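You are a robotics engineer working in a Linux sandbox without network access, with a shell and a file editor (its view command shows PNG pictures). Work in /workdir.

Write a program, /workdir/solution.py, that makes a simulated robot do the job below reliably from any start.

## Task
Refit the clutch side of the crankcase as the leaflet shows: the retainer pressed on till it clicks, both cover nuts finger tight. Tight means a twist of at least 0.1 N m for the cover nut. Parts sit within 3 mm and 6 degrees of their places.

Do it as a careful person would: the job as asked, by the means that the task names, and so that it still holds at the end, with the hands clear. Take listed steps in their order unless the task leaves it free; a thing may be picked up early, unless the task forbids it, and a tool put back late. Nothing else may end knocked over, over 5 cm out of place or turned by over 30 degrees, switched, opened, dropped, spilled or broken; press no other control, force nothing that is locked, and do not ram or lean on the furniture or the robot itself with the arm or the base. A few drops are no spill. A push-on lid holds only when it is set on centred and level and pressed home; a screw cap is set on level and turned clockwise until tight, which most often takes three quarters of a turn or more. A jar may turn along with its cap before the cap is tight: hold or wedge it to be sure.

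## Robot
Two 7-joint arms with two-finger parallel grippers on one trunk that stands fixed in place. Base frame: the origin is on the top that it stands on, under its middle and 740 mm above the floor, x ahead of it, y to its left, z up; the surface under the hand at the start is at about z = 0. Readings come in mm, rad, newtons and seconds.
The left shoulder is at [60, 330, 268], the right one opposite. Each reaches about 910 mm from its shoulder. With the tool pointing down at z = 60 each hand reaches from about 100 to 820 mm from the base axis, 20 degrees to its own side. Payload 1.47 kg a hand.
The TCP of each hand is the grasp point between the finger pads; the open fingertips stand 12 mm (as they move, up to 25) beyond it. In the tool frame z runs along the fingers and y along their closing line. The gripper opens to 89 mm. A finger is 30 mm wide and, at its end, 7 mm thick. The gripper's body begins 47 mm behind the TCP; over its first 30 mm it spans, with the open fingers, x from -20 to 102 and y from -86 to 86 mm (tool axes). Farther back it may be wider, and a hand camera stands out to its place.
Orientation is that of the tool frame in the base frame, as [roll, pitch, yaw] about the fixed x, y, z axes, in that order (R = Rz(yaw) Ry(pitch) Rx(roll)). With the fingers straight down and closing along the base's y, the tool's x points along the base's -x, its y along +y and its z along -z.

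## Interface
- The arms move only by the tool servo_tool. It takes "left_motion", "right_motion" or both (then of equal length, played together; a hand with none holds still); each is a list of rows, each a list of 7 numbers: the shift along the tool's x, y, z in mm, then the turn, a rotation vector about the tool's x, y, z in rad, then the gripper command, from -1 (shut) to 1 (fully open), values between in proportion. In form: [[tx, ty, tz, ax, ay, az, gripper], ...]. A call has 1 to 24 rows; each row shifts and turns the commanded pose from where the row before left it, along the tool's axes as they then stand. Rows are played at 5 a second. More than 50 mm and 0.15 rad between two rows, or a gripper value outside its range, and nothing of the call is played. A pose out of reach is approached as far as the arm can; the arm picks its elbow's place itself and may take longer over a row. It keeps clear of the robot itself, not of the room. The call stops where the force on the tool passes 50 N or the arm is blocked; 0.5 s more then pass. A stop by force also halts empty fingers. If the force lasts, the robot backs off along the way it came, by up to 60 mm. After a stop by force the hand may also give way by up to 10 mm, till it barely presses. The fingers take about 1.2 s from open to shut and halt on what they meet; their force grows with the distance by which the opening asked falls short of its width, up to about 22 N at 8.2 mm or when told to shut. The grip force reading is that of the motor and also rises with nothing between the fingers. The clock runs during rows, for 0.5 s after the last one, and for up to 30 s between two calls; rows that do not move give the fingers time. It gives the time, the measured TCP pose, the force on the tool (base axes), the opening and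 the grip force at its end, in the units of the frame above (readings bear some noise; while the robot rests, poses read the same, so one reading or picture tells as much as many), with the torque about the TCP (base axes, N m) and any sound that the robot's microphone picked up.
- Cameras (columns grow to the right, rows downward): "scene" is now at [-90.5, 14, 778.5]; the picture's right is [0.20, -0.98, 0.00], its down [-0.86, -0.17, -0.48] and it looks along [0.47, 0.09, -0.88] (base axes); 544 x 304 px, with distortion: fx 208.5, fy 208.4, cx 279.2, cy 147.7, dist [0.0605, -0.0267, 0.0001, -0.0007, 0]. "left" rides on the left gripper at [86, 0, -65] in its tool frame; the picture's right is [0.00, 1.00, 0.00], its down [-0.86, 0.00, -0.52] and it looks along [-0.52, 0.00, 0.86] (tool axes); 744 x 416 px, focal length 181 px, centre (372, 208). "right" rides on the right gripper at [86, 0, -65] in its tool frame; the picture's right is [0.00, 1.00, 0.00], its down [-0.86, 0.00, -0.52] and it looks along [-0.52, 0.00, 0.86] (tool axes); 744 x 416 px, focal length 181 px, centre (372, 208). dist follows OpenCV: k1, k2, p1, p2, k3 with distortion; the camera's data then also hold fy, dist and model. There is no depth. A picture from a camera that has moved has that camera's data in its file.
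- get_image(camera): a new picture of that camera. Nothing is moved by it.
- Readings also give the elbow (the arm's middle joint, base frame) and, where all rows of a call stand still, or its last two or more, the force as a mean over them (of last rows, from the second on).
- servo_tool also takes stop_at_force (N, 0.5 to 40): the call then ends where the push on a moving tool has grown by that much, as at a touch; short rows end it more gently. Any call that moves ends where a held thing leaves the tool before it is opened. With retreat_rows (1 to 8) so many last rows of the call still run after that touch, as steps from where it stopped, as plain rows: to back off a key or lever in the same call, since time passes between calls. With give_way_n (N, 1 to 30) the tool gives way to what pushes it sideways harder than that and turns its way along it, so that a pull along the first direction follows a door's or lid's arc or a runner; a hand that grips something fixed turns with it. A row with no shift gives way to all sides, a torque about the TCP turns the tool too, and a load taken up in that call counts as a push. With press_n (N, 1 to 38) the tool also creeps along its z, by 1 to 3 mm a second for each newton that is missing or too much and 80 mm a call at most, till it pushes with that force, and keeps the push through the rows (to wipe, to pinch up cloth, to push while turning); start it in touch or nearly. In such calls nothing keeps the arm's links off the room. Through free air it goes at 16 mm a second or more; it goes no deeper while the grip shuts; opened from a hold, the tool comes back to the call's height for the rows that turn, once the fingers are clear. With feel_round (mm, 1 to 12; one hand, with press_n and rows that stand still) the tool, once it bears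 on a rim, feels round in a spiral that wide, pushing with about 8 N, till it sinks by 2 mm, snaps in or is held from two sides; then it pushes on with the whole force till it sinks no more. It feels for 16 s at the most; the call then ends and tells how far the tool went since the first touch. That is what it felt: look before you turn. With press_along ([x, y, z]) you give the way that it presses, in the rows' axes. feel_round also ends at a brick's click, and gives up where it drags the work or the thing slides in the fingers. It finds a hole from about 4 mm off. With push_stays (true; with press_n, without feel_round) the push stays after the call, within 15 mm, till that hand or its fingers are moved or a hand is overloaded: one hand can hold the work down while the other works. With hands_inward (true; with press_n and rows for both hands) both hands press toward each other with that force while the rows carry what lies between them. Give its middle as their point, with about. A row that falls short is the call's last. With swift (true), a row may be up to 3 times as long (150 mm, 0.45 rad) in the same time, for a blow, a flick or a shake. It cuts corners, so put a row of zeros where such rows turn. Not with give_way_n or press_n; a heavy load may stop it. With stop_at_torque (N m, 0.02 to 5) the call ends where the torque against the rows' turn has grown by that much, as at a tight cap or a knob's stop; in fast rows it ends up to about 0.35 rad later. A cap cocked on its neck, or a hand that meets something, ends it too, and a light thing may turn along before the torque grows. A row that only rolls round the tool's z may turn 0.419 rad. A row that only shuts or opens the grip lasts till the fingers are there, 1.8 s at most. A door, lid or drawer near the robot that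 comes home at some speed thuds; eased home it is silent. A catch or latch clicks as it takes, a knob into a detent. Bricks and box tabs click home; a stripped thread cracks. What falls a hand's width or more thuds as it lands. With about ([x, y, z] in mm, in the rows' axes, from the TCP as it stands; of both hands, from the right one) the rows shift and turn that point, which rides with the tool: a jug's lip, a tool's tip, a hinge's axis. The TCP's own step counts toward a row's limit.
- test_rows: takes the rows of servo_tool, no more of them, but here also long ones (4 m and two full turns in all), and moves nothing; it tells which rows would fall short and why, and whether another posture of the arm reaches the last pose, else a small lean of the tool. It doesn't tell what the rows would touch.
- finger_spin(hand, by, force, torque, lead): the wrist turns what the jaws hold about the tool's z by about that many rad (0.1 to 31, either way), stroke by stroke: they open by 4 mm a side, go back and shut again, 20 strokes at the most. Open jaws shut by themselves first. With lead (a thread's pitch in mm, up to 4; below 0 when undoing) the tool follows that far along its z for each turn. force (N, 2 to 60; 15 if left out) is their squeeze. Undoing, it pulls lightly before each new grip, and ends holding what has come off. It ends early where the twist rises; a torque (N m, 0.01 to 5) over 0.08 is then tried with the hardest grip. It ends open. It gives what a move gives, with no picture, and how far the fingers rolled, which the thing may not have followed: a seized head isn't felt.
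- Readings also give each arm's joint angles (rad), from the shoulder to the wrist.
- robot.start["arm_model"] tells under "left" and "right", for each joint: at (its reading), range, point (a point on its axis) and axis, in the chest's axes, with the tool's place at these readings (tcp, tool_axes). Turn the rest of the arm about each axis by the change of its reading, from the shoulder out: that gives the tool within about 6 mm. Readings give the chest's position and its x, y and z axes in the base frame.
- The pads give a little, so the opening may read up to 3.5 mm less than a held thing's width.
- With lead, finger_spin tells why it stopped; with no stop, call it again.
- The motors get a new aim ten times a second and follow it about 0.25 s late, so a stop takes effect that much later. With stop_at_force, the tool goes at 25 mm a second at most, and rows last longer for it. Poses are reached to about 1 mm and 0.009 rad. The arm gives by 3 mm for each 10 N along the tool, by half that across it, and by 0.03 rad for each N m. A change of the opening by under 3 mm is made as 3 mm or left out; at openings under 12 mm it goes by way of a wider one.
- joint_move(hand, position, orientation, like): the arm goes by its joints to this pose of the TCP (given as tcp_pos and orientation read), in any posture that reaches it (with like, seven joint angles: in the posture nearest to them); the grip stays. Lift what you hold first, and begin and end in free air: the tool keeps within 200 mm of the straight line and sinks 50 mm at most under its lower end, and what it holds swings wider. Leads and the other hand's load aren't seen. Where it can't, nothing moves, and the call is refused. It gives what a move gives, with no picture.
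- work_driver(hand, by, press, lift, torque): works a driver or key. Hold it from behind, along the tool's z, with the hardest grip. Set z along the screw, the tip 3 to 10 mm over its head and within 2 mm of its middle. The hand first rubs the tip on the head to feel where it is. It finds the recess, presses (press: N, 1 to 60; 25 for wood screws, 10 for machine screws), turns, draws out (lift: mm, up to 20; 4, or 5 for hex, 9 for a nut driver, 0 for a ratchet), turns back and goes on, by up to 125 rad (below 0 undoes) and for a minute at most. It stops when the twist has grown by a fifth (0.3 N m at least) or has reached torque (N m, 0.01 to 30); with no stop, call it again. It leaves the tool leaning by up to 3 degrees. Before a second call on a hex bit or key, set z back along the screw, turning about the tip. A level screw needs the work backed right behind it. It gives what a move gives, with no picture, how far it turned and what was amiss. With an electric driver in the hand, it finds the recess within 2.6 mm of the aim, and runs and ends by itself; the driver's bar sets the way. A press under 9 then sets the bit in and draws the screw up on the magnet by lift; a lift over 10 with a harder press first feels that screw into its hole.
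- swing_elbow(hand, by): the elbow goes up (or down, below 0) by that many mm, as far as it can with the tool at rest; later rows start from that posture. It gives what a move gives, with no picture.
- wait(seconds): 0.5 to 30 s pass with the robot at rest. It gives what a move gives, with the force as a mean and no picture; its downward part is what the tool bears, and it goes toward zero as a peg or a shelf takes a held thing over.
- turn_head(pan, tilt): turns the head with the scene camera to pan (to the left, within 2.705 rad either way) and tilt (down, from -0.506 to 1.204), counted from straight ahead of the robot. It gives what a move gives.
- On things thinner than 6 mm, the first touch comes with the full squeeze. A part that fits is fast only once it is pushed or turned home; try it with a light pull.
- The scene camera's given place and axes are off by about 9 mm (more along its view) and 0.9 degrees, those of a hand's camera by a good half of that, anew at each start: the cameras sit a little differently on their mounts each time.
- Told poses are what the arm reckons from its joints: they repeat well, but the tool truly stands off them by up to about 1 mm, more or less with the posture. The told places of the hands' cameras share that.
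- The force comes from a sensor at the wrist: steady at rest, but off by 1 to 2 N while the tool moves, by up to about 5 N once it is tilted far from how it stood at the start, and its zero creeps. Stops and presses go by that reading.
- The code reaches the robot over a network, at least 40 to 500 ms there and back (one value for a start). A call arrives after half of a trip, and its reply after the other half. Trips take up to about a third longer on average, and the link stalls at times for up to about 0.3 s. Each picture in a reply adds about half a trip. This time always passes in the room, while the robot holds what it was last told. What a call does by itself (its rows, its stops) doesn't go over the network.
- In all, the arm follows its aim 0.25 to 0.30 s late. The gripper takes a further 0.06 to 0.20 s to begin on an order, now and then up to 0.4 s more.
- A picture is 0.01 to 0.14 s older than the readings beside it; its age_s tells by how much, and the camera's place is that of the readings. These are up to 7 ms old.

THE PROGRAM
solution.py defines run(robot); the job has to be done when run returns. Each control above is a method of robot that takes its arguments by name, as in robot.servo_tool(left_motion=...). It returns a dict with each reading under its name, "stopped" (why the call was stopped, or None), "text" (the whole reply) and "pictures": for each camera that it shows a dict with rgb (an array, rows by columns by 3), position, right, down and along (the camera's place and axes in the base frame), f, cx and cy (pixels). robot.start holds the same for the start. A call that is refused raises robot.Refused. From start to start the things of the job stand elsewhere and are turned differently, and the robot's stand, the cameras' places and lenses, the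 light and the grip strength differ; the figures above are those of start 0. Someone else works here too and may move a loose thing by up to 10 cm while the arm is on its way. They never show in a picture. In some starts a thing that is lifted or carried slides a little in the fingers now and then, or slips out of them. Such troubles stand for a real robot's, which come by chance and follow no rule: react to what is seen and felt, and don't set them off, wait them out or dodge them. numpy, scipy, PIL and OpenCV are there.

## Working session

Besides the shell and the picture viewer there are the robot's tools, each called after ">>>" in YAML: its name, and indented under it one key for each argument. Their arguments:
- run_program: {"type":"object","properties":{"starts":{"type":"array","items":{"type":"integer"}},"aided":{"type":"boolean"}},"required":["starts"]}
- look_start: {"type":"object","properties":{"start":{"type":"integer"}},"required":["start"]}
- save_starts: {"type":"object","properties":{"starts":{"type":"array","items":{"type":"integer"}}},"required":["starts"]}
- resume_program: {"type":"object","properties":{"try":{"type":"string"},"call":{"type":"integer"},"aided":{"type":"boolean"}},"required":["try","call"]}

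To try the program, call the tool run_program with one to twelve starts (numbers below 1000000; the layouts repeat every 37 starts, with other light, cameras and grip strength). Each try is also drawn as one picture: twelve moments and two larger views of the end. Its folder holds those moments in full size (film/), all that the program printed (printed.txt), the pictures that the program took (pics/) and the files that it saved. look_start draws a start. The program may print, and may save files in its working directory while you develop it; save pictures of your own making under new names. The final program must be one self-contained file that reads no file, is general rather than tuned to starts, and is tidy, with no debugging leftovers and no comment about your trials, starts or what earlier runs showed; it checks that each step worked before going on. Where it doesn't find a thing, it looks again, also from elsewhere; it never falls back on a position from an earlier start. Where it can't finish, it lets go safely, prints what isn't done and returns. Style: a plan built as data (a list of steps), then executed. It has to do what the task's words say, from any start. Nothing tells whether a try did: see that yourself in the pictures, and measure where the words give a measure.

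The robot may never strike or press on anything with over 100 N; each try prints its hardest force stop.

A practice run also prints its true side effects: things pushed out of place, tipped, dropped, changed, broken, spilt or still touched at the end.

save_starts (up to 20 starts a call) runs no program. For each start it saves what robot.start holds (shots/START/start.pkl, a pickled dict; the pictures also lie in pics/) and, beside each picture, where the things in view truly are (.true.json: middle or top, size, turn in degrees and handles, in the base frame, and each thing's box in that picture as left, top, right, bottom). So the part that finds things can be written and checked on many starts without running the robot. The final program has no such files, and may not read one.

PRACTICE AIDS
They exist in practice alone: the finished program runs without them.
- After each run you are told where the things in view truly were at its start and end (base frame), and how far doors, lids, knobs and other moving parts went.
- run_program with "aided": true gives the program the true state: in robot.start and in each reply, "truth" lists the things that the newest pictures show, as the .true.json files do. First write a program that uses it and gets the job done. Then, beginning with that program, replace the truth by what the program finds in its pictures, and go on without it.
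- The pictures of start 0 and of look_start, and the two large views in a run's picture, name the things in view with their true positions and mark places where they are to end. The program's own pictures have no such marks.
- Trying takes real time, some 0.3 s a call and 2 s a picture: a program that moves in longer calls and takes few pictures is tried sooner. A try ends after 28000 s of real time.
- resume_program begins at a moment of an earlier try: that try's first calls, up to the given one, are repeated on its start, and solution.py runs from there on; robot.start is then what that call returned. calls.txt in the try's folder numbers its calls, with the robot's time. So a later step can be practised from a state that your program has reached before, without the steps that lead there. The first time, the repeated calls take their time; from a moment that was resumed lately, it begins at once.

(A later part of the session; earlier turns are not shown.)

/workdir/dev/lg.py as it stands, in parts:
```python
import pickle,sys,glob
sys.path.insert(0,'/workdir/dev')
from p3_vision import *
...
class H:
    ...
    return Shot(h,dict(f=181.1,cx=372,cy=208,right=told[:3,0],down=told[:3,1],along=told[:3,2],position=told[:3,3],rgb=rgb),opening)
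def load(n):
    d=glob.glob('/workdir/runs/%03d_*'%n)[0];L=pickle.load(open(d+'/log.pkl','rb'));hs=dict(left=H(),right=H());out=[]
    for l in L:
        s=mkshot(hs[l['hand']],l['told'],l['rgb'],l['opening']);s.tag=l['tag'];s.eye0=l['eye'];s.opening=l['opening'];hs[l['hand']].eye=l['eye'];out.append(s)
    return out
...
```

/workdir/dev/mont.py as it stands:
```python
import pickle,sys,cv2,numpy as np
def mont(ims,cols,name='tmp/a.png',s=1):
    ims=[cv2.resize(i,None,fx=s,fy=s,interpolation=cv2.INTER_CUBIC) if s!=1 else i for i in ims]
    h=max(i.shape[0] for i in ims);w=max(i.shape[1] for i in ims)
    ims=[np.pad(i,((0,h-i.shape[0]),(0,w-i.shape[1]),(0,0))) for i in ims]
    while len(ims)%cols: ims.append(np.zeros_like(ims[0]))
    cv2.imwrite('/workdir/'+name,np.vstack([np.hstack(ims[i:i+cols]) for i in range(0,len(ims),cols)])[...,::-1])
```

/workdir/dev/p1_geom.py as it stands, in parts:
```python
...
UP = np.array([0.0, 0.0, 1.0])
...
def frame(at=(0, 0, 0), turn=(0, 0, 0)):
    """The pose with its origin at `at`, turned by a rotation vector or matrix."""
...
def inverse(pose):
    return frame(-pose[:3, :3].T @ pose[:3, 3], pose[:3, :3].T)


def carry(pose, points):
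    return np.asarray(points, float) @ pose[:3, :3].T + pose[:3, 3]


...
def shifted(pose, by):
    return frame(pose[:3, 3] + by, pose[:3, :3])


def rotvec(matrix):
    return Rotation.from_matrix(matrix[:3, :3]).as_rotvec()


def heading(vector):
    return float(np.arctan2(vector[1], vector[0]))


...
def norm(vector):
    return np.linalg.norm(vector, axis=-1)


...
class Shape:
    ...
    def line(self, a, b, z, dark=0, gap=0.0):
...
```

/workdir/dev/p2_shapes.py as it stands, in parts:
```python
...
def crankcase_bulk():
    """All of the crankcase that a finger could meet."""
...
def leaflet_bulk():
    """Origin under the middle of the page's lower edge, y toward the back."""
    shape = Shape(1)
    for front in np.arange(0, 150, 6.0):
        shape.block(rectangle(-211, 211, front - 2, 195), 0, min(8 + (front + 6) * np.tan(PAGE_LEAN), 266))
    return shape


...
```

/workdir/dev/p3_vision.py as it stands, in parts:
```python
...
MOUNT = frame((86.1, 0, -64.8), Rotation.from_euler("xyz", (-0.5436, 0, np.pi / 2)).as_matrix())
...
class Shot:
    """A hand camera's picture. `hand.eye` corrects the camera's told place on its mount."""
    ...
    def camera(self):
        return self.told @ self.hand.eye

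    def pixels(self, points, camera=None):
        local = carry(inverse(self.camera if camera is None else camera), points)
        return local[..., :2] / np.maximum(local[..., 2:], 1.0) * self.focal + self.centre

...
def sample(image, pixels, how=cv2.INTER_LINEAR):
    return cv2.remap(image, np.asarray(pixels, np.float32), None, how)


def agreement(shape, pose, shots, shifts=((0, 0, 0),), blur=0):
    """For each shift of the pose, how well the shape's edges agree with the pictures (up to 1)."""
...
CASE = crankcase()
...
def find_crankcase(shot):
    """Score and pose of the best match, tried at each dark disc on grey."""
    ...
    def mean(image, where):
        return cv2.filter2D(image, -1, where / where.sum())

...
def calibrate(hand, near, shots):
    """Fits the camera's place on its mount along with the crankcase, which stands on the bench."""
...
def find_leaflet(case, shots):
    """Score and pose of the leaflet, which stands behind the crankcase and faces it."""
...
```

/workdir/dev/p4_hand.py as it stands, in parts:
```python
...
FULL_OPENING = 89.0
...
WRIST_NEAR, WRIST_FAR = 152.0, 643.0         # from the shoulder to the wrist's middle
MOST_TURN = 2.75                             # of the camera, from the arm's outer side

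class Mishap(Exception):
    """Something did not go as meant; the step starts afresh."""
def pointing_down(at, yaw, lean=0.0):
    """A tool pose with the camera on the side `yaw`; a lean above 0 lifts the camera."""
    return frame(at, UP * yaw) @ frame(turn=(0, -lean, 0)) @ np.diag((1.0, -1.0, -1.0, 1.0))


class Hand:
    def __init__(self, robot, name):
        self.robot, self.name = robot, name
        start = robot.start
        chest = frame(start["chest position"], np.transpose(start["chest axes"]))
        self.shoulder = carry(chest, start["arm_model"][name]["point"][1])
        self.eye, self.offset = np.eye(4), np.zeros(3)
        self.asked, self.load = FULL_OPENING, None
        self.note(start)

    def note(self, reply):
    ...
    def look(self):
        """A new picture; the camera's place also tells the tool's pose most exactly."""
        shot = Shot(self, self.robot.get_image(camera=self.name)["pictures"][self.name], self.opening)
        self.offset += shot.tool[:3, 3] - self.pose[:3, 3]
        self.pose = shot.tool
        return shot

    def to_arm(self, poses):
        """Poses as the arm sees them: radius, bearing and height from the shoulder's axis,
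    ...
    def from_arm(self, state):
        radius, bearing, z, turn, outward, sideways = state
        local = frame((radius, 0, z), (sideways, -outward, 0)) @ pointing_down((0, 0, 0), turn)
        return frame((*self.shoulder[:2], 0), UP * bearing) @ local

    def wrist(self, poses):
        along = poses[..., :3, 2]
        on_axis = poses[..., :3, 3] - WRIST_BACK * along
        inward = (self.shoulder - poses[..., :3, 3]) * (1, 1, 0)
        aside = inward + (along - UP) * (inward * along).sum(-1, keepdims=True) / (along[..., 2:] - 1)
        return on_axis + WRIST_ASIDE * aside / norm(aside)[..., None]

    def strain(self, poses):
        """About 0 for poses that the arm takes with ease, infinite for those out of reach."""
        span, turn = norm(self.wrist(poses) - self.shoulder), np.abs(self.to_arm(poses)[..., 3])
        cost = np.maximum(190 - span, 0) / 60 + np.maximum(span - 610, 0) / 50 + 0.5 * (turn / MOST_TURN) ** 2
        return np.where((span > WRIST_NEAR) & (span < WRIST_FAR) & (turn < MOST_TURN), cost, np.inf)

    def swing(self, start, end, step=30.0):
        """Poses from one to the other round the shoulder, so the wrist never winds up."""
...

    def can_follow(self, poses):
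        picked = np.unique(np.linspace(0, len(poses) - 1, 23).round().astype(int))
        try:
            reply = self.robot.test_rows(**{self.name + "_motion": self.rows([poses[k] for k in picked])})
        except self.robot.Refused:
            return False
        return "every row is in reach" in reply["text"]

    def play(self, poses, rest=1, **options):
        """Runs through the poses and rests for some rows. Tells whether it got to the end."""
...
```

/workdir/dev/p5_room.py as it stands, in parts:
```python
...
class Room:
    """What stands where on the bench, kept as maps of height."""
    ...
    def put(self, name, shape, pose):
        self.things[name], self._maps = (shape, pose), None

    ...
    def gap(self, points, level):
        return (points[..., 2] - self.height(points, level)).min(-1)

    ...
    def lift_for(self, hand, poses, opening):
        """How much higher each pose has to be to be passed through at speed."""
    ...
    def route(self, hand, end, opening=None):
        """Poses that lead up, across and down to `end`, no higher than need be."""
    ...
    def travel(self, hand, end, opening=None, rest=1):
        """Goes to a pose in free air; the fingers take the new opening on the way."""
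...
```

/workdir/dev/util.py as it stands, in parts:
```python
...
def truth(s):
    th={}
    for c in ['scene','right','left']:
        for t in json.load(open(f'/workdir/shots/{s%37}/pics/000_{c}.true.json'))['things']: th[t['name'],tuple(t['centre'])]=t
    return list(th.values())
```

```bash
cd /workdir; cat > dev/p6_look.py <<'E'
from p5_room import *
#---
# ---------------------------------------------------------------- where to look from

def camera_at(place, yaw, lean):
    tool = pointing_down((0, 0, 0), yaw, lean)
    return shifted(tool, place - (tool @ MOUNT)[:3, 3])


def first_in_reach(hand, room, poses, opening=None, tries=12):
    """The first of the poses to which the arm can follow the route."""
    for pose in poses[:tries]:
        if hand.can_follow(room.route(hand, pose, opening)):
            return pose
    return None


def overview(hand, room, spot, height):
    """A picture from high over a spot, or from as near to that as the arm comes."""
    out = (spot - hand.shoulder)[:2]
    poses = [camera_at(np.r_[hand.shoulder[:2] + out / norm(out) * np.clip(norm(out), 290, far), height],
                       heading(out), 0.3) for far in (800, 740, 660)]
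    poses = [shifted(pose, UP * room.lift_for(hand, pose[None], FULL_OPENING)[0]) for pose in poses]
    pose = first_in_reach(hand, room, poses, FULL_OPENING)
    if pose is None:
        return None
    room.travel(hand, pose, FULL_OPENING)
    return hand.look()


def close_up(hand, room, target, earlier=(), height=115.0):
    """A near picture of a point, from another side than the earlier ones."""
    bearing = heading(target - hand.shoulder)
    poses = np.array([camera_at(target + (back * np.cos(yaw), back * np.sin(yaw), height), yaw, lean)
                      for yaw in bearing + np.radians(np.arange(-140, 141, 20))
                      for lean in (0, 0.3, 0.6, -0.3) for back in (-50, -15, 30, 75, 120, 170)])
    opening = hand.opening if hand.load else FULL_OPENING
    poses[:, 2, 3] += room.lift_for(hand, poses, opening)
    cameras = poses @ MOUNT
    rays = target - cameras[:, :3, 3]
    below = np.arctan2((rays * cameras[:, :3, 1]).sum(1), (rays * cameras[:, :3, 2]).sum(1))
    sight = target - np.linspace(0.1, 1, 40)[:, None] * rays[:, None]
    cost = (norm(rays) / 60 + hand.strain(poses) + 3 * (room.gap(sight, 1) < 0)
            + norm(poses[:, :3, 3] - hand.pose[:3, 3]) / 900 + norm(poses[:, :3, 0] - hand.pose[:3, 0]) / 8)
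    cost[(below < -0.62) | (below > (0.0 if hand.load else 0.45))] = np.inf
    for shot in earlier:
        seen = target - shot.camera[:3, 3]
        cost += 4 * np.maximum(0.65 - norm(rays / norm(rays)[:, None] - seen / norm(seen)), 0)
    order = np.argsort(cost)
    pose = first_in_reach(hand, room, poses[order[np.isfinite(cost[order])]], opening)
    if pose is None:
        return None
    room.travel(hand, pose, None if hand.load else opening, rest=2)
    return hand.look()
E
cat > dev/dv.py <<'E'
"""dev-only logging"""
import pickle,numpy as np,time
import p4_hand
from p1_geom import *
np.set_printoptions(precision=2,suppress=True,linewidth=200)
TAG=['']
def install(Hand):
    look=Hand.look
    f=open('log.stream','wb')
    def logged(h):
        s=look(h)
        pickle.dump(dict(tag=TAG[0],hand=h.name,told=s.told,rgb=s.rgb.astype(np.uint8),eye=h.eye.copy(),opening=h.opening,time=h.reply['time']),f);f.flush()
        return s
    Hand.look=logged
def show(T): return '%s rv %s'%(T[:3,3],np.degrees(rotvec(T)))
E
python - <<'E'
p='/workdir/dev/lg.py';s=open(p).read()
s=s.replace("L=pickle.load(open(d+'/log.pkl','rb'));","L=readlog(d);")
s=s.replace("def load(n):",'''def readlog(d):
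    import os
    if os.path.exists(d+'/log.pkl'): return pickle.load(open(d+'/log.pkl','rb'))
    f=open(d+'/log.stream','rb');L=[]
    while True:
        try: L.append(pickle.load(f))
        except Exception: return L
def load(n):''')
open(p,'w').write(s)
E
cat > solution.py <<'E'
import sys; sys.path.insert(0,'/workdir/dev')
from p6_look import *
import dv
from dv import TAG,show
dv.install(Hand)
def run(robot):
    hands=[Hand(robot,n) for n in('left','right')]
    starts=[Shot(h,robot.start['pictures'][h.name],89) for h in hands]
    case=max((find_crankcase(s) for s in starts),key=lambda m:m[0])[1]
    L,R=sorted(hands,key=lambda h:norm(h.shoulder-case[:3,3]))
    st=R.to_arm(R.pose);st[0]=230;st[2]=620;R.play(R.swing(R.pose,R.from_arm(st),44))
    room=Room();room.put('case',crankcase_bulk(),case)
    mid=carry(case,(50,0,0));az=heading(mid-L.shoulder);shots=[]
    sg=np.sign(L.to_arm(L.pose)[3]);TAG[0]='cal'
    for t in (1.9*sg,0,-1.9*sg):
        P=camera_at(mid+(50*np.cos(az+t),50*np.sin(az+t),230),az+t,0)
        if not shots: room.travel(L,frame((*P[:2,3],L.pose[2,3]),P[:3,:3]),rest=0)
        room.travel(L,P,rest=2);shots.append(L.look())
    case=calibrate(L,case,shots);print('case',show(case),'eye',show(L.eye),[agreement(CASE,case,[s])[0].round(2) for s in shots])
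    room.put('case',crankcase_bulk(),case)
    sc,leaf=find_leaflet(case,shots+[s for s in starts if s.hand is L]);print('leaflet',round(sc,2),show(inverse(case)@leaf))
    room.put('leaflet',leaflet_bulk(),leaf)
    TAG[0]='survey';truth={}
    for k,x in enumerate((-350,-240,-120,10,140,270,400)):
        s=overview(L,room,carry(case,(x,110*(-1)**k,0)),270)
        if s is None: print('no view',x)
        else: shots.append(s)
    for t in robot.start['truth']+robot.wait(seconds=.5).get('truth',[]): truth[t['name'],tuple(t['centre'])]=t
    for x in (330,50,-250):
        overview(L,room,carry(case,(x,0,0)),330)
        for t in robot.get_image(camera=L.name)['truth']: truth[t['name'],tuple(t['centre'])]=t
    things=sorted(truth.values(),key=lambda t:carry(inverse(case),t['centre'])[0])
    import pickle;pickle.dump(dict(case=case,leaf=leaf,truth=things),open('meta.pkl','wb'))
    for t in things:
        if 'board' in t['name'] or 'leaflet' in t['name']: continue
        TAG[0]=t['name'];ss=[];c=np.array(t['centre'])+np.r_[np.random.uniform(-3,3,2),0]
        for i in range(2):
            s=close_up(L,room,c,ss)
            if s is None: print('no close up',t['name'])
            else: ss.append(s)
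        print(t['name'],[norm(s.camera[:3,3]-c).round() for s in ss],L.elbow)
E
```

```text
(no output)
```

>>> run_program:
  starts: [34,26]
  aided: true

```text
start 34: the program ran to its end; ended at 153 s after 97 calls; force stops 0; side effects: none; picture: runs/013_start34/film.png
truly, at the start (base frame, mm): needle bearing middle [259.0, 421.0, 7.0], turned 144.0 degrees; clutch drum middle [308.0, 501.0, 19.0], turned 44.0 degrees; rim sprocket middle [389.0, 570.0, 4.0], turned -109.0 degrees; steel side plate middle [149.0, 40.0, 23.0], turned -82.0 degrees; sprocket cover middle [457.0, -63.0, 18.0], turned 111.0 degrees; push-on retainer middle [179.0, 290.0, 11.0], turned 106.0 degrees; cover nut middle [208.0, 157.0, 14.0], turned 23.0 degrees; clutch leaflet middle [576.0, 379.0, 133.0], turned -75.0 degrees; square parts board middle [218.0, 552.0, 8.0], turned -107.0 degrees
truly, at the end (base frame, mm): clutch drum middle [308.0, 501.0, 19.0], turned 44.0 degrees; rim sprocket middle [389.0, 570.0, 4.0], turned -109.0 degrees; steel side plate middle [149.0, 40.0, 23.0], turned -82.0 degrees; sprocket cover middle [457.0, -63.0, 18.0], turned 111.0 degrees; push-on retainer middle [179.0, 290.0, 11.0], turned 106.0 degrees; cover nut middle [62.0, 226.0, 6.0], turned 160.0 degrees; narrow parts board middle [155.0, -4.0, 11.0], turned -82.0 degrees
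case [253.98 305.01   0.  ] rv [  0.     0.   -89.85] eye [ 0.42 -0.96  0.77] rv [ 0.49  0.04 -0.02] [np.float64(0.66), np.float64(0.7), np.float64(0.67)]
leaflet 0.73 [-49.87 229.79   0.79] rv [-0.   -0.   14.69]
rim sprocket [np.float64(118.0), np.float64(136.0)] [-45.2 418.9 531.9]
clutch drum [np.float64(117.0), np.float64(137.0)] [ 51.  342.8 565.2]
needle bearing [np.float64(136.0), np.float64(136.0)] [-78.8 425.1 513.1]
push-on retainer [np.float64(169.0), np.float64(170.0)] [-48.2 407.  534.9]
cover nut [np.float64(143.0), np.float64(204.0)] [ 55.9 446.1 542.2]
cover nut [np.float64(118.0), np.float64(165.0)] [ 53.1 406.  556.1]
steel side plate [np.float64(118.0), np.float64(136.0)] [ 58.1 354.  565.1]
sprocket cover [np.float64(118.0), np.float64(139.0)] [ 43.2 148.  502.7]

start 26: the program crashed; ended at 54 s after 28 calls; force stops 0; side effects: none; picture: runs/013_start26/film.png
truly, at the start (base frame, mm): needle bearing middle [438.0, -555.0, 7.0], turned -43.0 degrees; clutch drum middle [795.0, -756.0, 13.0], turned 66.0 degrees; rim sprocket middle [567.0, -707.0, 4.0], turned -41.0 degrees; steel side plate middle [473.0, -146.0, 23.0], turned 168.0 degrees; sprocket cover middle [239.0, -256.0, 18.0], turned 134.0 degrees; push-on retainer middle [754.0, -614.0, 15.0], turned -121.0 degrees; cover nut middle [385.0, -449.0, 6.0], turned -124.0 degrees; cover nut middle [209.0, -346.0, 6.0], turned -91.0 degrees; clutch leaflet middle [279.0, -649.0, 133.0], turned 131.0 degrees; narrow parts board middle [430.0, -137.0, 11.0], turned 168.0 degrees
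truly, at the end (base frame, mm): needle bearing middle [438.0, -555.0, 7.0], turned -43.0 degrees; clutch drum middle [795.0, -756.0, 13.0], turned 66.0 degrees; rim sprocket middle [567.0, -707.0, 4.0], turned -41.0 degrees; steel side plate middle [473.0, -146.0, 23.0], turned 168.0 degrees; sprocket cover middle [239.0, -256.0, 18.0], turned 134.0 degrees; push-on retainer middle [754.0, -614.0, 15.0], turned -121.0 degrees; cover nut middle [385.0, -449.0, 6.0], turned -124.0 degrees; cover nut middle [209.0, -346.0, 6.0], turned -91.0 degrees; narrow parts board middle [430.0, -137.0, 11.0], turned 168.0 degrees
case [ 532.14 -464.75    0.  ] rv [  0.     0.   135.32] eye [-1.69  2.19  3.33] rv [ 0.03 -0.47 -0.2 ] [np.float64(0.67), np.float64(0.71), np.float64(0.68)]
leaflet 0.74 [ 43.2  211.98   0.32] rv [ 0.    0.   -3.65]
Traceback (most recent call last):
  File "solution.py", line 25, in run
    s=overview(L,room,carry(case,(x,110*(-1)**k,0)),270)
  File "/workdir/dev/p6_look.py", line 27, in overview
    room.travel(hand, pose, FULL_OPENING)
    ~~~~~~~~~~~^^^^^^^^^^^^^^^^^^^^^^^^^^
  File "/workdir/dev/p5_room.py", line 100, in travel
    raise Mishap("the way was blocked or out of reach")
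p4_hand.Mishap: the way was blocked or out of reach
```

```bash
cd /workdir; cat runs/013_start26/calls.txt | tail -22; ls runs/013_start26/film; python - <<'E'
import sys;sys.path.insert(0,'/workdir/dev')
from lg import *
import glob
L=readlog('/workdir/runs/013_start26')
for l in L: print(l['tag'],show(l['told']@inverse(MOUNT)),l['time'])
E
```

```text
7 26.0 s servo_tool
8 26.1 s get_image
9 33.0 s test_rows
10 38.1 s servo_tool
11 38.1 s get_image
12 38.2 s test_rows
13 40.8 s servo_tool
14 40.9 s get_image
15 41.0 s test_rows
16 43.6 s servo_tool
17 43.6 s get_image
18 43.8 s test_rows
19 46.2 s servo_tool
20 46.2 s get_image
21 46.3 s test_rows
22 49.0 s servo_tool
23 49.0 s get_image
24 49.1 s test_rows
25 51.7 s servo_tool
26 51.8 s get_image
27 51.9 s test_rows
28 54.2 s servo_tool
00_0s.png
01_11s.png
02_17s.png
03_17s.png
04_26s.png
05_33s.png
06_38s.png
07_44s.png
08_49s.png
09_49s.png
10_54s.png
11_54s.png
cal [ 510.71 -391.99  166.91] rv [  88.16 -156.86    0.01] 17.4
cal [ 459.01 -415.36  166.6 ] rv [-178.8    19.07   -0.35] 21.7
cal [ 496.57 -458.5   167.47] rv [-119.48 -134.54   -0.09] 26.0
survey [ 652.88 -752.68  182.72] rv [164.59 -52.78  24.84] 38.1
survey [ 719.17 -536.18  182.42] rv [173.59 -26.01  26.13] 40.8
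survey [ 485.98 -593.75  182.9 ] rv [166.81 -47.92  25.03] 43.6
survey [ 539.2  -373.49  181.35] rv [176.63  -7.96  26.67] 46.2
survey [ 297.35 -422.15  181.92] rv [172.54 -31.72  26.11] 49.0
survey [ 358.68 -218.33  182.09] rv [-172.61  -30.83  -26.42] 51.7
```

View /workdir/runs/013_start26/film.png

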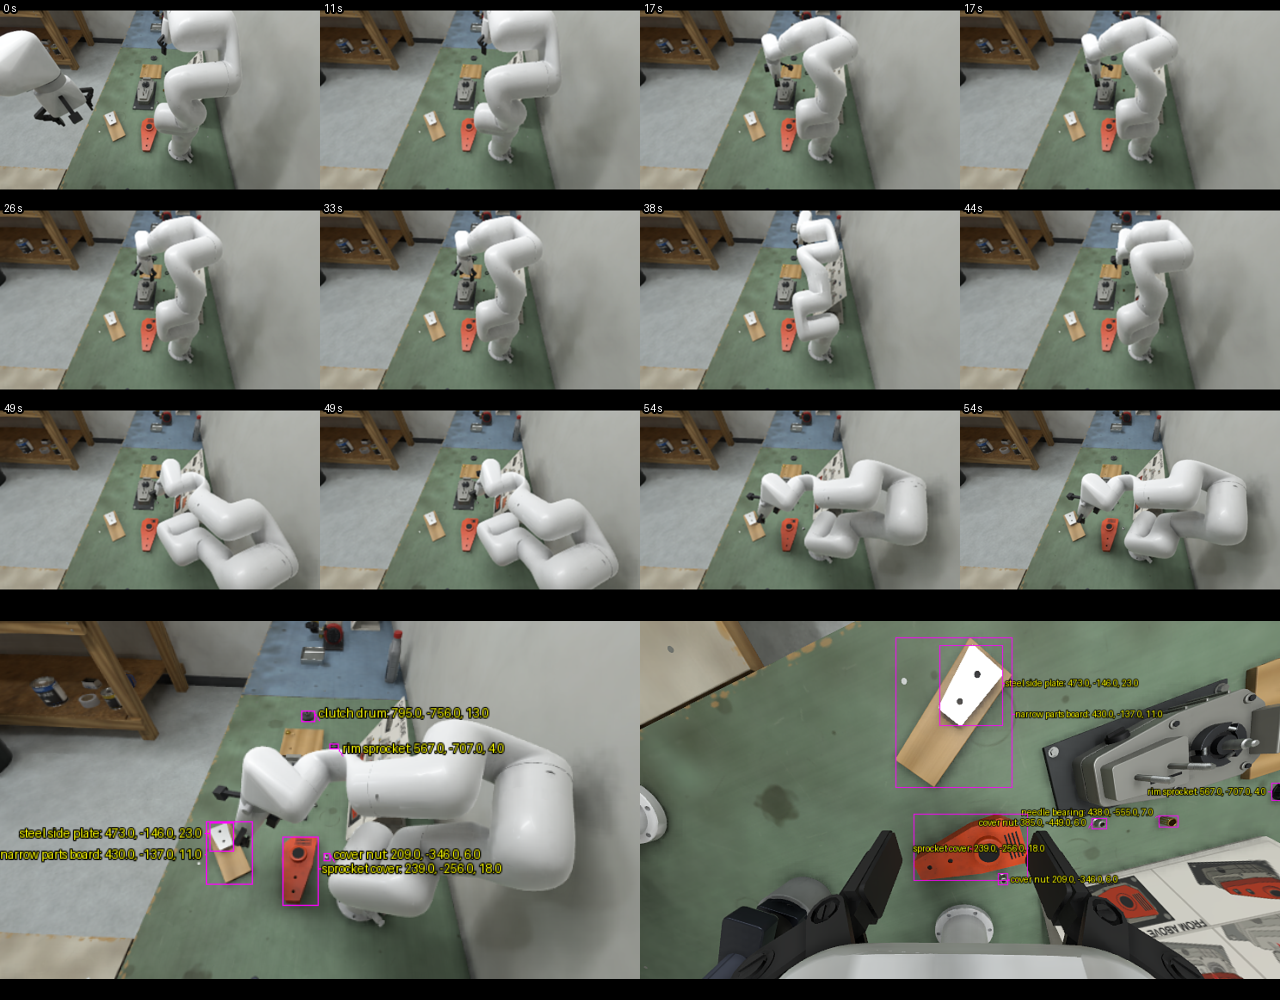

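```bash
cd /workdir; python - <<'E'
p='dev/p4_hand.py';s=open(p).read()
s=s.replace('''MOST_TURN = 2.75 ''','''UPPER_ARM, FOREARM, ELBOW_BULK = 297.0, 351.0, 85.0
MOST_TURN = 2.75 ''')
s=s.replace('''        self.asked, self.load = FULL_OPENING, None
''','''        self.asked, self.load = FULL_OPENING, None
        self.wall = None                     # a pose on the wall, with y pointing into it
''')
s=s.replace('''    def strain(self, poses):''','''    def elbow_room(self, poses):
        """How far the elbow stays from the wall while it stands upright."""
        if self.wall is None:
            return np.full(len(poses), np.inf)
        out = self.wrist(poses) - self.shoulder
        span, level = norm(out), norm(out[:, :2])
        angle = np.arccos(np.clip((UPPER_ARM ** 2 + span ** 2 - FOREARM ** 2) / (2 * UPPER_ARM * span), -1, 1))
        elbow = self.shoulder + out * (UPPER_ARM * np.cos(angle + np.arctan2(out[:, 2], level)) / level)[:, None]
        return -carry(inverse(self.wall), elbow)[:, 1] - ELBOW_BULK

    def strain(self, poses):''')
s=s.replace('''        return np.where((span > WRIST_NEAR) & (span < WRIST_FAR) & (turn < MOST_TURN), cost, np.inf)''','''        fits = (span > WRIST_NEAR) & (span < WRIST_FAR) & (turn < MOST_TURN) & (self.elbow_room(poses) > 15)
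        return np.where(fits, cost, np.inf)''')
s=s.replace('''    def can_follow(self, poses):
''','''    def can_follow(self, poses):
        if self.elbow_room(np.array(poses)).min() < 0:
            return False
''')
open(p,'w').write(s)
p='dev/p5_room.py';s=open(p).read()
s=s.replace('''raise Mishap("the way was blocked or out of reach")''','''raise Mishap(hand.reply["stopped"] or "a pose was out of reach")''')
open(p,'w').write(s)
p='dev/p6_look.py';s=open(p).read()
i=s.index('def first_in_reach');j=s.index('def close_up')
s=s[:i]+'''def look_from(hand, room, poses, costs):
    """A picture from the cheapest of the poses to which the arm can follow the route."""
    opening = None if hand.load else FULL_OPENING
    for k in np.argsort(costs)[:12]:
        if np.isfinite(costs[k]) and hand.can_follow(room.route(hand, poses[k], opening)):
            room.travel(hand, poses[k], opening, rest=2)
            return hand.look()
    return None


def overview(hand, room, spot, height):
    """A picture from high over a spot, or from as near to that as the arm comes."""
    out = (spot - hand.shoulder) * (1, 1, 0)
    choices = np.array([(by, lean) for by in np.arange(-240, 321, 40) for lean in (0.3, 0, -0.25)])
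    poses = np.array([camera_at(spot + by * out / norm(out) + UP * height, heading(out), lean) for by, lean in choices])
    poses[:, 2, 3] += room.lift_for(hand, poses, FULL_OPENING)
    return look_from(hand, room, poses, np.abs(choices[:, 0]) / 120 - choices[:, 1] + 2 * hand.strain(poses))


'''+s[j:]
i=s.index("    order = np.argsort(cost)")
s=s[:i]+"    return look_from(hand, room, poses, cost)\n"
open(p,'w').write(s)
E
cd dev; python - <<'E'
from lg import *
import pickle
C=pickle.load(open('../tmp/cases.pkl','rb'))
ims=[]
for s in (0,3,16,20,26,32):
    st=pickle.load(open('../shots/%d/start.pkl'%s,'rb'));case=C[s]
    for n in('left','right'):
        sh=Shot(H(),st['pictures'][n],89)
        xs=np.arange(-700,800,4.);ys=np.arange(-400,760,4.)
        pts=carry(case,np.dstack([*np.meshgrid(xs,ys),np.full((len(ys),len(xs)),-case[2,3])]))
        im=sample(sh.rgb,sh.pixels(pts)).astype(np.uint8)
        for y in (0,400,500): cv2.line(im,(0,(y+400)//4),(999,(y+400)//4),(255,255,0),1)
        ims.append(im)
mont(ims,4)
E
```

```text
(no output)
```

View /workdir/tmp/a.png

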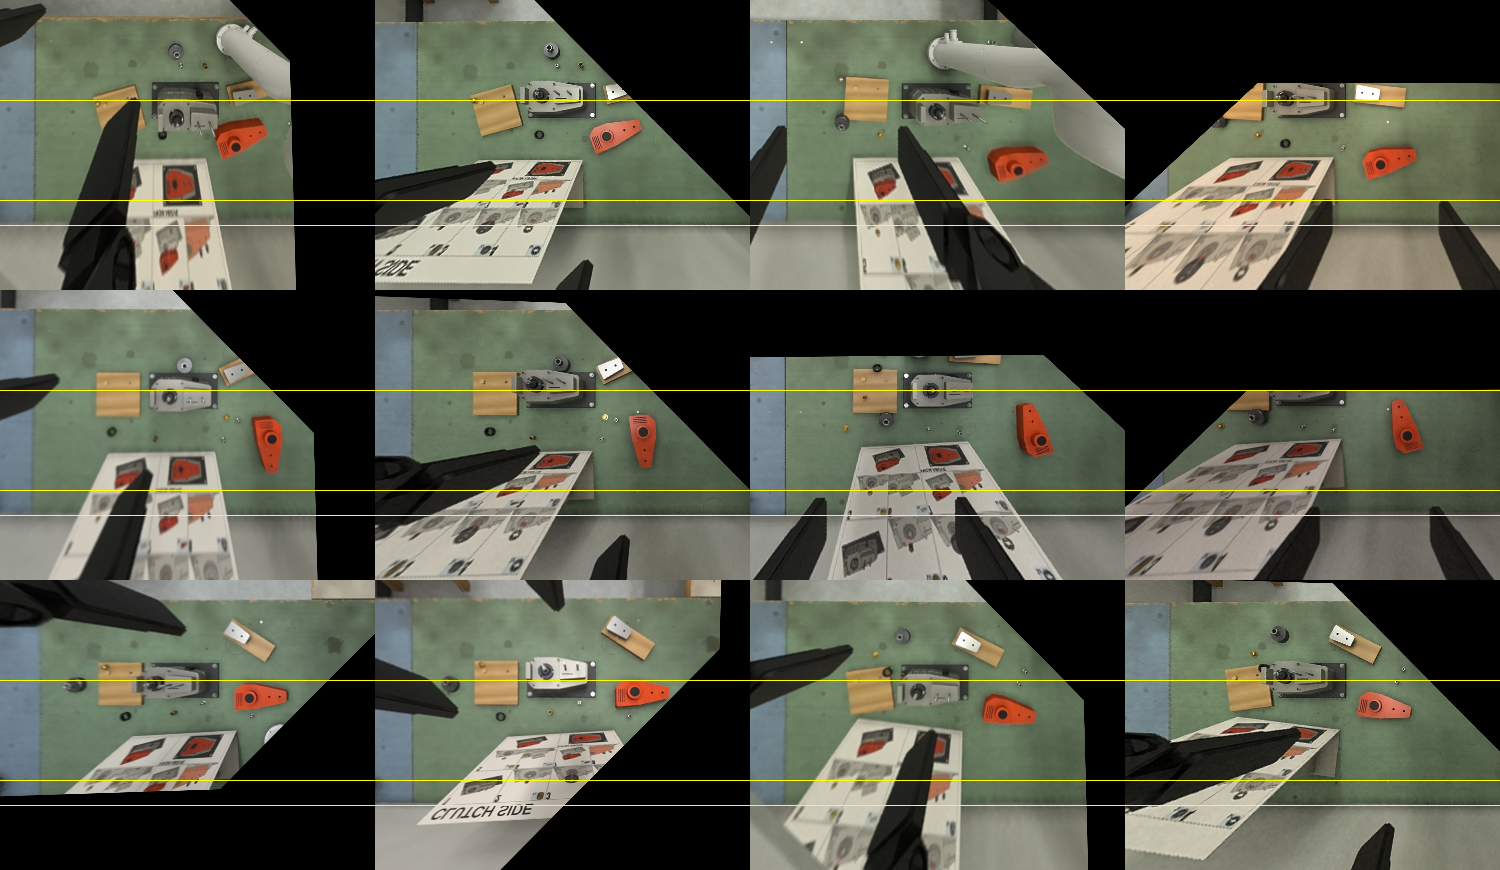

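```bash
cd /workdir; python - <<'E'
p='dev/p3_vision.py';s=open(p).read()
s+='''

# ---------------------------------------------------------------- the bench

def tints(rgb):
    """Green against red, green against blue, and brightness, as logarithms."""
    light = np.log(np.maximum(rgb, 0) + 12)
    return np.stack([light[..., 1] - light[..., 0], light[..., 1] - light[..., 2], light.mean(-1)], -1)


def bench_tint(shot):
    """The tint of the green bench top in this camera."""
    tint = tints(cv2.blur(shot.rgb, (5, 5))).reshape(-1, 3)
    return np.median(tint[(tint[:, 0] > 0.06) & (tint[:, 1] > 0.08) & (tint[:, 2] > 4.0)], 0)


def is_bench(rgb, tint):
    return norm(tints(rgb)[..., :2] - tint[:2]) < 0.09


def find_wall(case, shots):
    """A pose on the wall behind the crankcase, where the green of the bench ends."""
    ys = np.arange(200, 900, 5.0)
    points = carry(case, np.dstack(np.meshgrid(np.arange(-600, 800, 5.0), ys, [0.0])))
    green = sum(ndimage.binary_opening(is_bench(sample(shot.rgb, shot.pixels(points)), bench_tint(shot)),
                                       np.ones((5, 9))) for shot in shots)
    ends = (green > 0).sum(1) < 9
    return case @ frame((0, ys[ends.argmax() if ends.any() else -1], 0))
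'''
open(p,'w').write(s)
s=open('solution.py').read()
s=s.replace("    room=Room();","    L.wall=find_wall(case,starts);print('wall',show(inverse(case)@L.wall))\n    room=Room();")
s=s.replace("[agreement(CASE,case,[s])[0].round(2) for s in shots]","np.array([agreement(CASE,case,[s])[0] for s in shots])").replace("[norm(s.camera[:3,3]-c).round() for s in ss]","c.round(),'r',norm((c-L.shoulder)[:2]).round(),t['tilt'],np.array([norm(s.camera[:3,3]-c).round() for s in ss])")
open('solution.py','w').write(s)
E
cd dev; python - <<'E'
from lg import *
import pickle
C=pickle.load(open('../tmp/cases.pkl','rb'))
for s in range(37):
    st=pickle.load(open('../shots/%d/start.pkl'%s,'rb'));case=C[s].copy();case[2,3]=0
    sh=[Shot(H(),st['pictures'][n],89) for n in('left','right')]
    print(s,(inverse(case)@find_wall(case,sh))[1,3].round(),bench_tint(sh[0]),bench_tint(sh[1]),end=' | ' if s%2==0 else '\n')
E
```

```text
0 500.0 [0.12 0.24 4.73] [0.15 0.23 4.76] | 1 505.0 [0.11 0.22 4.61] [0.14 0.21 4.63]
2 495.0 [0.09 0.25 4.73] [0.13 0.22 4.67] | 3 500.0 [0.12 0.23 4.8 ] [0.07 0.27 4.76]
4 515.0 [0.11 0.24 4.65] [0.13 0.23 4.62] | 5 500.0 [0.11 0.16 4.61] [0.13 0.16 4.69]
6 495.0 [0.14 0.12 4.89] [0.16 0.17 4.74] | 7 490.0 [0.11 0.22 4.88] [0.11 0.22 4.8 ]
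8 520.0 [0.1  0.23 4.85] [0.08 0.26 4.79] | 9 495.0 [0.14 0.41 4.8 ] [0.12 0.18 4.7 ]
10 490.0 [0.08 0.26 4.75] [0.09 0.25 4.58] | 11 505.0 [0.14 0.18 4.61] [0.12 0.18 4.65]
12 500.0 [0.12 0.2  4.61] [0.12 0.19 4.9 ] | 13 505.0 [0.17 0.18 4.85] [0.17 0.19 4.96]
14 495.0 [0.16 0.17 4.83] [0.13 0.19 4.45] | 15 495.0 [0.18 0.18 4.7 ] [0.15 0.2  4.74]
16 500.0 [0.13 0.19 4.81] [0.13 0.2  4.69] | 17 510.0 [0.14 0.22 4.78] [0.19 0.18 4.81]
18 520.0 [0.12 0.18 4.72] [0.15 0.17 4.9 ] | 19 505.0 [0.14 0.22 4.69] [0.12 0.18 4.65]
20 500.0 [0.13 0.18 4.72] [0.1  0.19 4.48] | 21 505.0 [0.13 0.19 4.81] [0.12 0.2  4.69]
22 520.0 [0.12 0.22 4.62] [0.09 0.24 4.73] | 23 520.0 [0.17 0.13 4.94] [0.2  0.1  4.86]
24 495.0 [0.12 0.2  4.77] [0.13 0.19 4.76] | 25 525.0 [0.16 0.15 4.73] [0.16 0.17 4.73]
26 490.0 [0.14 0.17 4.77] [0.11 0.18 4.86] | 27 495.0 [0.13 0.18 4.84] [0.14 0.18 4.69]
28 515.0 [0.1  0.22 4.62] [0.13 0.2  4.8 ] | 29 510.0 [0.13 0.2  4.73] [0.13 0.19 4.74]
30 490.0 [0.13 0.22 4.73] [0.11 0.22 4.46] | 31 505.0 [0.16 0.19 4.68] [0.13 0.22 4.6 ]
32 500.0 [0.14 0.23 4.74] [0.14 0.23 4.7 ] | 33 505.0 [0.08 0.22 4.81] [0.14 0.19 4.51]
34 500.0 [0.11 0.2  4.8 ] [0.13 0.2  4.55] | 35 510.0 [0.09 0.21 4.81] [0.1  0.2  4.84]
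36 530.0 [0.13 0.15 4.75] [0.15 0.16 4.61] | 
```

>>> run_program:
  starts: [26,4,5,8,10,19]
  aided: true

```text
start 26: the program crashed; ended at 127 s after 85 calls; force stops 0; side effects: none; picture: runs/014_start26/film.png
truly, at the start (base frame, mm): needle bearing middle [438.0, -555.0, 7.0], turned -43.0 degrees; clutch drum middle [795.0, -756.0, 13.0], turned 66.0 degrees; rim sprocket middle [567.0, -707.0, 4.0], turned -41.0 degrees; steel side plate middle [473.0, -146.0, 23.0], turned 168.0 degrees; sprocket cover middle [239.0, -256.0, 18.0], turned 134.0 degrees; push-on retainer middle [754.0, -614.0, 15.0], turned -121.0 degrees; cover nut middle [385.0, -449.0, 6.0], turned -124.0 degrees; cover nut middle [209.0, -346.0, 6.0], turned -91.0 degrees; clutch leaflet middle [279.0, -649.0, 133.0], turned 131.0 degrees; narrow parts board middle [430.0, -137.0, 11.0], turned 168.0 degrees
truly, at the end (base frame, mm): needle bearing middle [438.0, -555.0, 7.0], turned -43.0 degrees; clutch drum middle [795.0, -756.0, 13.0], turned 66.0 degrees; rim sprocket middle [567.0, -707.0, 4.0], turned -41.0 degrees; steel side plate middle [473.0, -146.0, 23.0], turned 168.0 degrees; sprocket cover middle [239.0, -256.0, 18.0], turned 134.0 degrees; push-on retainer middle [754.0, -614.0, 15.0], turned -121.0 degrees; cover nut middle [385.0, -449.0, 6.0], turned -124.0 degrees; cover nut middle [209.0, -346.0, 6.0], turned -91.0 degrees; narrow parts board middle [430.0, -137.0, 11.0], turned 168.0 degrees; clutch leaflet middle [279.0, -649.0, 133.0], turned 131.0 degrees
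wall [  0. 490.   0.] rv [0. 0. 0.]
case [ 532.31 -464.59    0.  ] rv [  0.     0.   135.56] eye [-1.99  2.21  3.39] rv [ 0.04 -0.33 -0.39] [0.68 0.71 0.68]
leaflet 0.74 [ 43.13 212.02   0.31] rv [ 0.   -0.   -3.72]
clutch drum [ 796. -758.   13.] r 851.0 0 [133. 142.] [ 264.8 -512.1  383. ]
push-on retainer [ 756. -617.   15.] r 753.0 0 [114. 135.] [ 324. -433.  359.]
rim sprocket [ 565. -708.    4.] r 631.0 0 [117. 134.] [ 288.  -420.   437.2]
needle bearing [ 438. -555.    7.] r 441.0 0 [117. 135.] [ 168.  -362.9  543. ]
cover nut [ 384. -451.    6.] r 346.0 0 [116. 134.] [  97.  -344.   562.9]
steel side plate [ 474. -146.   23.] r 454.0 0 [113. 133.] [ 156.2 -276.9  545. ]
Traceback (most recent call last):
  File "solution.py", line 39, in run
    s=close_up(L,room,c,ss)
  File "/workdir/dev/p6_look.py", line 47, in close_up
    return look_from(hand, room, poses, cost)
  File "/workdir/dev/p6_look.py", line 15, in look_from
    room.travel(hand, poses[k], opening, rest=2)
    ~~~~~~~~~~~^^^^^^^^^^^^^^^^^^^^^^^^^^^^^^^^^
  File "/workdir/dev/p5_room.py", line 100, in travel
    raise Mishap(hand.reply["stopped"] or "a pose was out of reach")
p4_hand.Mishap: stopped in row 17 (right hand): the arm was blocked (forearm on something outside); the commanded pose is now the measured one

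start 4: the program ran to its end; ended at 127 s after 94 calls; force stops 0; side effects: cs cover is still touched; picture: runs/014_start4/film.png
truly, at the start (base frame, mm): needle bearing middle [602.0, 387.0, 17.0], turned -97.0 degrees; clutch drum middle [598.0, 638.0, 13.0], turned 174.0 degrees; rim sprocket middle [310.0, 448.0, 4.0], turned 119.0 degrees; steel side plate middle [127.0, 200.0, 23.0], turned -148.0 degrees; sprocket cover middle [157.0, -69.0, 18.0], turned 15.0 degrees; push-on retainer middle [477.0, 229.0, 5.0], turned 133.0 degrees; cover nut middle [359.0, 130.0, 6.0], turned -97.0 degrees; square parts board middle [569.0, 420.0, 8.0], turned -141.0 degrees; clutch leaflet middle [667.0, 161.0, 133.0], turned -125.0 degrees
truly, at the end (base frame, mm): clutch drum middle [568.0, 689.0, 13.0], turned 172.0 degrees; steel side plate middle [127.0, 200.0, 23.0], turned -148.0 degrees; sprocket cover middle [183.0, -91.0, 18.0], turned 26.0 degrees; cover nut middle [359.0, 130.0, 6.0], turned -97.0 degrees; cover nut middle [140.0, 104.0, 6.0], turned -177.0 degrees; narrow parts board middle [89.0, 177.0, 11.0], turned -148.0 degrees
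wall [ -0. 495.   0.] rv [0. 0. 0.]
case [395.23 318.62   0.  ] rv [  -0.     -0.   -135.51] eye [ 3.75 -6.37 -2.05] rv [ 0.14 -0.1   0.22] [0.64 0.65 0.69]
leaflet 0.76 [-62.34 209.53   0.86] rv [-0.   -0.   10.41]
clutch drum [600. 641.  13.] r 623.0 0 [119. 140.] [284.8 386.  455.1]
needle bearing [600. 387.  17.] r 543.0 0 [116. 141.] [231.7 306.1 510.1]
rim sprocket [308. 446.   4.] r 274.0 0 [117. 139.] [-27. 417. 539.]
push-on retainer [476. 226.   5.] r 429.0 0 [124. 137.] [146.1 280.1 548.9]
cover nut [359. 130.   6.] r 360.0 0 [116. 138.] [ 95.8 309.  563. ]
steel side plate [128. 201.  23.] r 145.0 0 [116. 168.] [-15.1 455.  527.9]
cover nut [140. 105.   6.] r 239.0 0 [117. 138.] [ -2.8 407.  548.1]
sprocket cover [158. -68.  18.] r 410.0 0 [115. 144.] [157.1 268.1 543. ]

start 5: the program ran to its end; ended at 145 s after 95 calls; force stops 0; side effects: none; picture: runs/014_start5/film.png
truly, at the start (base frame, mm): clutch drum middle [564.0, 314.0, 13.0], turned -78.0 degrees; rim sprocket middle [682.0, 579.0, 14.0], turned 53.0 degrees; steel side plate middle [244.0, 218.0, 23.0], turned -123.0 degrees; sprocket cover middle [318.0, 86.0, 18.0], turned -137.0 degrees; push-on retainer middle [759.0, 414.0, 5.0], turned -138.0 degrees; cover nut middle [459.0, 232.0, 6.0], turned 30.0 degrees; cover nut middle [318.0, 355.0, 9.0], turned 61.0 degrees; clutch leaflet middle [585.0, 51.0, 133.0], turned -140.0 degrees; narrow parts board middle [220.0, 181.0, 11.0], turned -123.0 degrees
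truly, at the end (base frame, mm): rim sprocket middle [682.0, 579.0, 14.0], turned 53.0 degrees; steel side plate middle [244.0, 218.0, 23.0], turned -123.0 degrees; sprocket cover middle [318.0, 86.0, 18.0], turned -137.0 degrees; cover nut middle [318.0, 355.0, 9.0], turned 61.0 degrees; narrow parts board middle [220.0, 181.0, 11.0], turned -123.0 degrees; clutch leaflet middle [585.0, 51.0, 133.0], turned -140.0 degrees
wall [  0. 510.   0.] rv [0. 0. 0.]
case [466.45 390.44   0.  ] rv [  -0.    -0.  -135.3] eye [ 1.03 -3.76  5.1 ] rv [-0.42  0.01  0.14] [0.67 0.67 0.68]
leaflet 0.69 [147.16 227.97   1.09] rv [ 0.   -0.   -5.46]
rim sprocket [680. 582.  14.] r 669.0 0 [112. 132.] [303.  398.1 426. ]
push-on retainer [758. 411.   5.] r 702.0 0 [113. 146.] [261.  350.1 486.2]
needle bearing [708. 332.   7.] r 648.0 0 [112. 133.] [306.  265.8 422.8]
clutch drum [563. 315.  13.] r 503.0 0 [113. 132.] [203.1 308.2 528. ]
cover nut [459. 232.   6.] r 411.0 0 [112. 132.] [141.1 300.9 553. ]
cover nut [319. 356.   9.] r 260.0 40 [113. 132.] [-27.2 382.9 548.2]
steel side plate [247. 217.  23.] r 218.0 0 [110. 132.] [-34.  420.  535.8]
sprocket cover [315.  88.  18.] r 352.0 0 [112. 132.] [ 79.3 312.9 564.9]

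start 8: the program ran to its end; ended at 141 s after 95 calls; force stops 0; side effects: none; picture: runs/014_start8/film.png
truly, at the start (base frame, mm): needle bearing middle [302.0, 466.0, 7.0], turned -66.0 degrees; clutch drum middle [677.0, 437.0, 23.0], turned 69.0 degrees; rim sprocket middle [590.0, 390.0, 14.0], turned -171.0 degrees; steel side plate middle [165.0, 171.0, 23.0], turned -158.0 degrees; sprocket cover middle [212.0, 12.0, 18.0], turned -134.0 degrees; push-on retainer middle [523.0, 179.0, 5.0], turned -175.0 degrees; cover nut middle [277.0, -59.0, 6.0], turned -111.0 degrees; clutch leaflet middle [649.0, 71.0, 133.0], turned -133.0 degrees; square parts board middle [607.0, 461.0, 8.0], turned -124.0 degrees; narrow parts board middle [124.0, 155.0, 11.0], turned -158.0 degrees
truly, at the end (base frame, mm): needle bearing middle [302.0, 466.0, 7.0], turned -66.0 degrees; clutch drum middle [677.0, 437.0, 23.0], turned 69.0 degrees; rim sprocket middle [590.0, 390.0, 14.0], turned -171.0 degrees; steel side plate middle [165.0, 171.0, 23.0], turned -158.0 degrees; sprocket cover middle [212.0, 12.0, 18.0], turned -134.0 degrees; push-on retainer middle [523.0, 179.0, 5.0], turned -175.0 degrees; cover nut middle [277.0, -59.0, 6.0], turned -111.0 degrees; cover nut middle [75.0, 156.0, 16.0], turned 177.0 degrees; narrow parts board middle [124.0, 155.0, 11.0], turned -158.0 degrees; clutch leaflet middle [649.0, 71.0, 133.0], turned -133.0 degrees
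wall [  0. 505.   0.] rv [0. 0. 0.]
case [394.07 318.71   0.  ] rv [  -0.     -0.   -135.16] eye [ 1.75 -1.09  2.36] rv [0.32 0.05 0.07] [0.65 0.65 0.67]
leaflet 0.74 [ -0.07 258.21   0.95] rv [0.  0.  1.9]
clutch drum [678. 439.  23.] r 627.0 0 [113. 136.] [277.9 327.  471. ]
rim sprocket [588. 392.  14.] r 531.0 0 [118. 135.] [237.9 263.1 497. ]
needle bearing [301. 467.   7.] r 277.0 0 [117. 134.] [-76.  457.1 499.9]
push-on retainer [522. 180.   5.] r 486.0 0 [115. 135.] [245.  457.9 463.1]
steel side plate [166. 172.  23.] r 191.0 0 [113. 136.] [ 87.9 506.9 506.1]
cover nut [ 78. 155.  16.] r 176.0 0 [113. 163.] [162.9 432.9 528.1]
sprocket cover [212.  12.  18.] r 352.0 0 [116. 135.] [ 88.9 314.  564. ]
cover nut [278. -56.   6.] r 443.0 0 [116. 135.] [ 87.2 216.9 541.9]

start 10: the program ran to its end; ended at 176 s after 113 calls; force stops 0; side effects: cs cover is still touched; picture: runs/014_start10/film.png
truly, at the start (base frame, mm): needle bearing middle [372.0, 495.0, 7.0], turned -97.0 degrees; clutch drum middle [500.0, 622.0, 13.0], turned -76.0 degrees; rim sprocket middle [738.0, 455.0, 4.0], turned 91.0 degrees; steel side plate middle [181.0, 109.0, 23.0], turned -138.0 degrees; sprocket cover middle [206.0, -63.0, 18.0], turned 33.0 degrees; push-on retainer middle [472.0, 201.0, 5.0], turned -44.0 degrees; cover nut middle [213.0, 306.0, 6.0], turned -79.0 degrees; clutch leaflet middle [624.0, 87.0, 133.0], turned -144.0 degrees
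truly, at the end (base frame, mm): clutch drum middle [500.0, 622.0, 13.0], turned -76.0 degrees; rim sprocket middle [738.0, 455.0, 4.0], turned 91.0 degrees; steel side plate middle [181.0, 109.0, 23.0], turned -138.0 degrees; sprocket cover middle [209.0, -75.0, 18.0], turned 38.0 degrees; cover nut middle [-68.0, 146.0, 6.0], turned -91.0 degrees; narrow parts board middle [148.0, 79.0, 11.0], turned -138.0 degrees; clutch leaflet middle [624.0, 87.0, 133.0], turned -144.0 degrees
wall [ -0. 520.   0.] rv [0. 0. 0.]
case [394.47 320.59   0.  ] rv [  -0.    -0.  -135.1] eye [ -0.67  -2.86 -10.95] rv [-0.27  0.45  0.23] [0.67 0.63 0.68]
leaflet 0.73 [-12.48 230.94   0.41] rv [-0.   -0.   -9.06]
rim sprocket [737. 453.   4.] r 688.0 0 [129. 144.] [246.  310.  499.9]
clutch drum [499. 620.  13.] r 526.0 0 [128. 148.] [219.1 377.1 515. ]
needle bearing [372. 497.   7.] r 354.0 0 [129. 148.] [ 93.9 351.  563. ]
push-on retainer [472. 199.   5.] r 432.0 0 [128. 149.] [159.1 294.  545.9]
cover nut [216. 304.   6.] r 158.0 0 [161. 177.] [-47.1 457.1 514.7]
steel side plate [181. 107.  23.] r 254.0 0 [126. 149.] [147.9 443.  528.9]
sprocket cover [208. -65.  18.] r 422.0 0 [125. 148.] [209.9 296.9 522.9]
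no close up cover nut
no close up cover nut
cover nut [-70. 146.   6.] r 226.0 0 [] [209.9 296.9 522.9]

start 19: the program ran to its end; ended at 156 s after 91 calls; force stops 0; side effects: none; picture: runs/014_start19/film.png
truly, at the start (base frame, mm): needle bearing middle [375.0, 472.0, 7.0], turned 137.0 degrees; clutch drum middle [750.0, 572.0, 23.0], turned -28.0 degrees; steel side plate middle [314.0, 282.0, 23.0], turned -139.0 degrees; sprocket cover middle [369.0, 125.0, 18.0], turned -127.0 degrees; push-on retainer middle [376.0, 572.0, 5.0], turned -151.0 degrees; cover nut middle [304.0, 484.0, 6.0], turned -112.0 degrees; cover nut middle [211.0, 463.0, 6.0], turned -61.0 degrees; narrow parts board middle [280.0, 253.0, 11.0], turned -139.0 degrees; clutch leaflet middle [656.0, 106.0, 133.0], turned -129.0 degrees
truly, at the end (base frame, mm): clutch drum middle [750.0, 572.0, 23.0], turned -28.0 degrees; steel side plate middle [314.0, 282.0, 23.0], turned -139.0 degrees; sprocket cover middle [369.0, 125.0, 18.0], turned -127.0 degrees; push-on retainer middle [376.0, 572.0, 5.0], turned -151.0 degrees; cover nut middle [304.0, 484.0, 6.0], turned -112.0 degrees; cover nut middle [211.0, 463.0, 6.0], turned -61.0 degrees; narrow parts board middle [280.0, 253.0, 11.0], turned -139.0 degrees; clutch leaflet middle [656.0, 106.0, 133.0], turned -129.0 degrees
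wall [  0. 510.   0.] rv [0. 0. 0.]
case [535.88 460.19   0.  ] rv [  -0.     -0.   -135.36] eye [-2.88 -1.82 -4.95] rv [ 0.08 -0.15 -0.02] [0.69 0.68 0.7 ]
leaflet 0.74 [176.65 239.38   0.3 ] rv [-0.    0.    6.02]
clutch drum [751. 571.  23.] r 732.0 0 [120. 143.] [312.2 431.1 390.8]
rim sprocket [609. 520.  11.] r 580.0 24 [122. 152.] [241.9 412.  489. ]
push-on retainer [377. 573.   5.] r 400.0 0 [123. 143.] [124.1 377.2 555. ]
needle bearing [377. 471.   7.] r 347.0 0 [123. 143.] [ 88.  346.  563.9]
cover nut [304. 485.   6.] r 289.0 0 [123. 142.] [ 46.  297.9 563.9]
cover nut [208. 462.   6.] r 199.0 0 [141. 135.] [ 61.1 234.1 549.9]
steel side plate [313. 284.  23.] r 257.0 0 [123. 141.] [-31.9 279.  546. ]
sprocket cover [369. 125.  18.] r 370.0 0 [123. 142.] [ 99.  303.  561.9]
```

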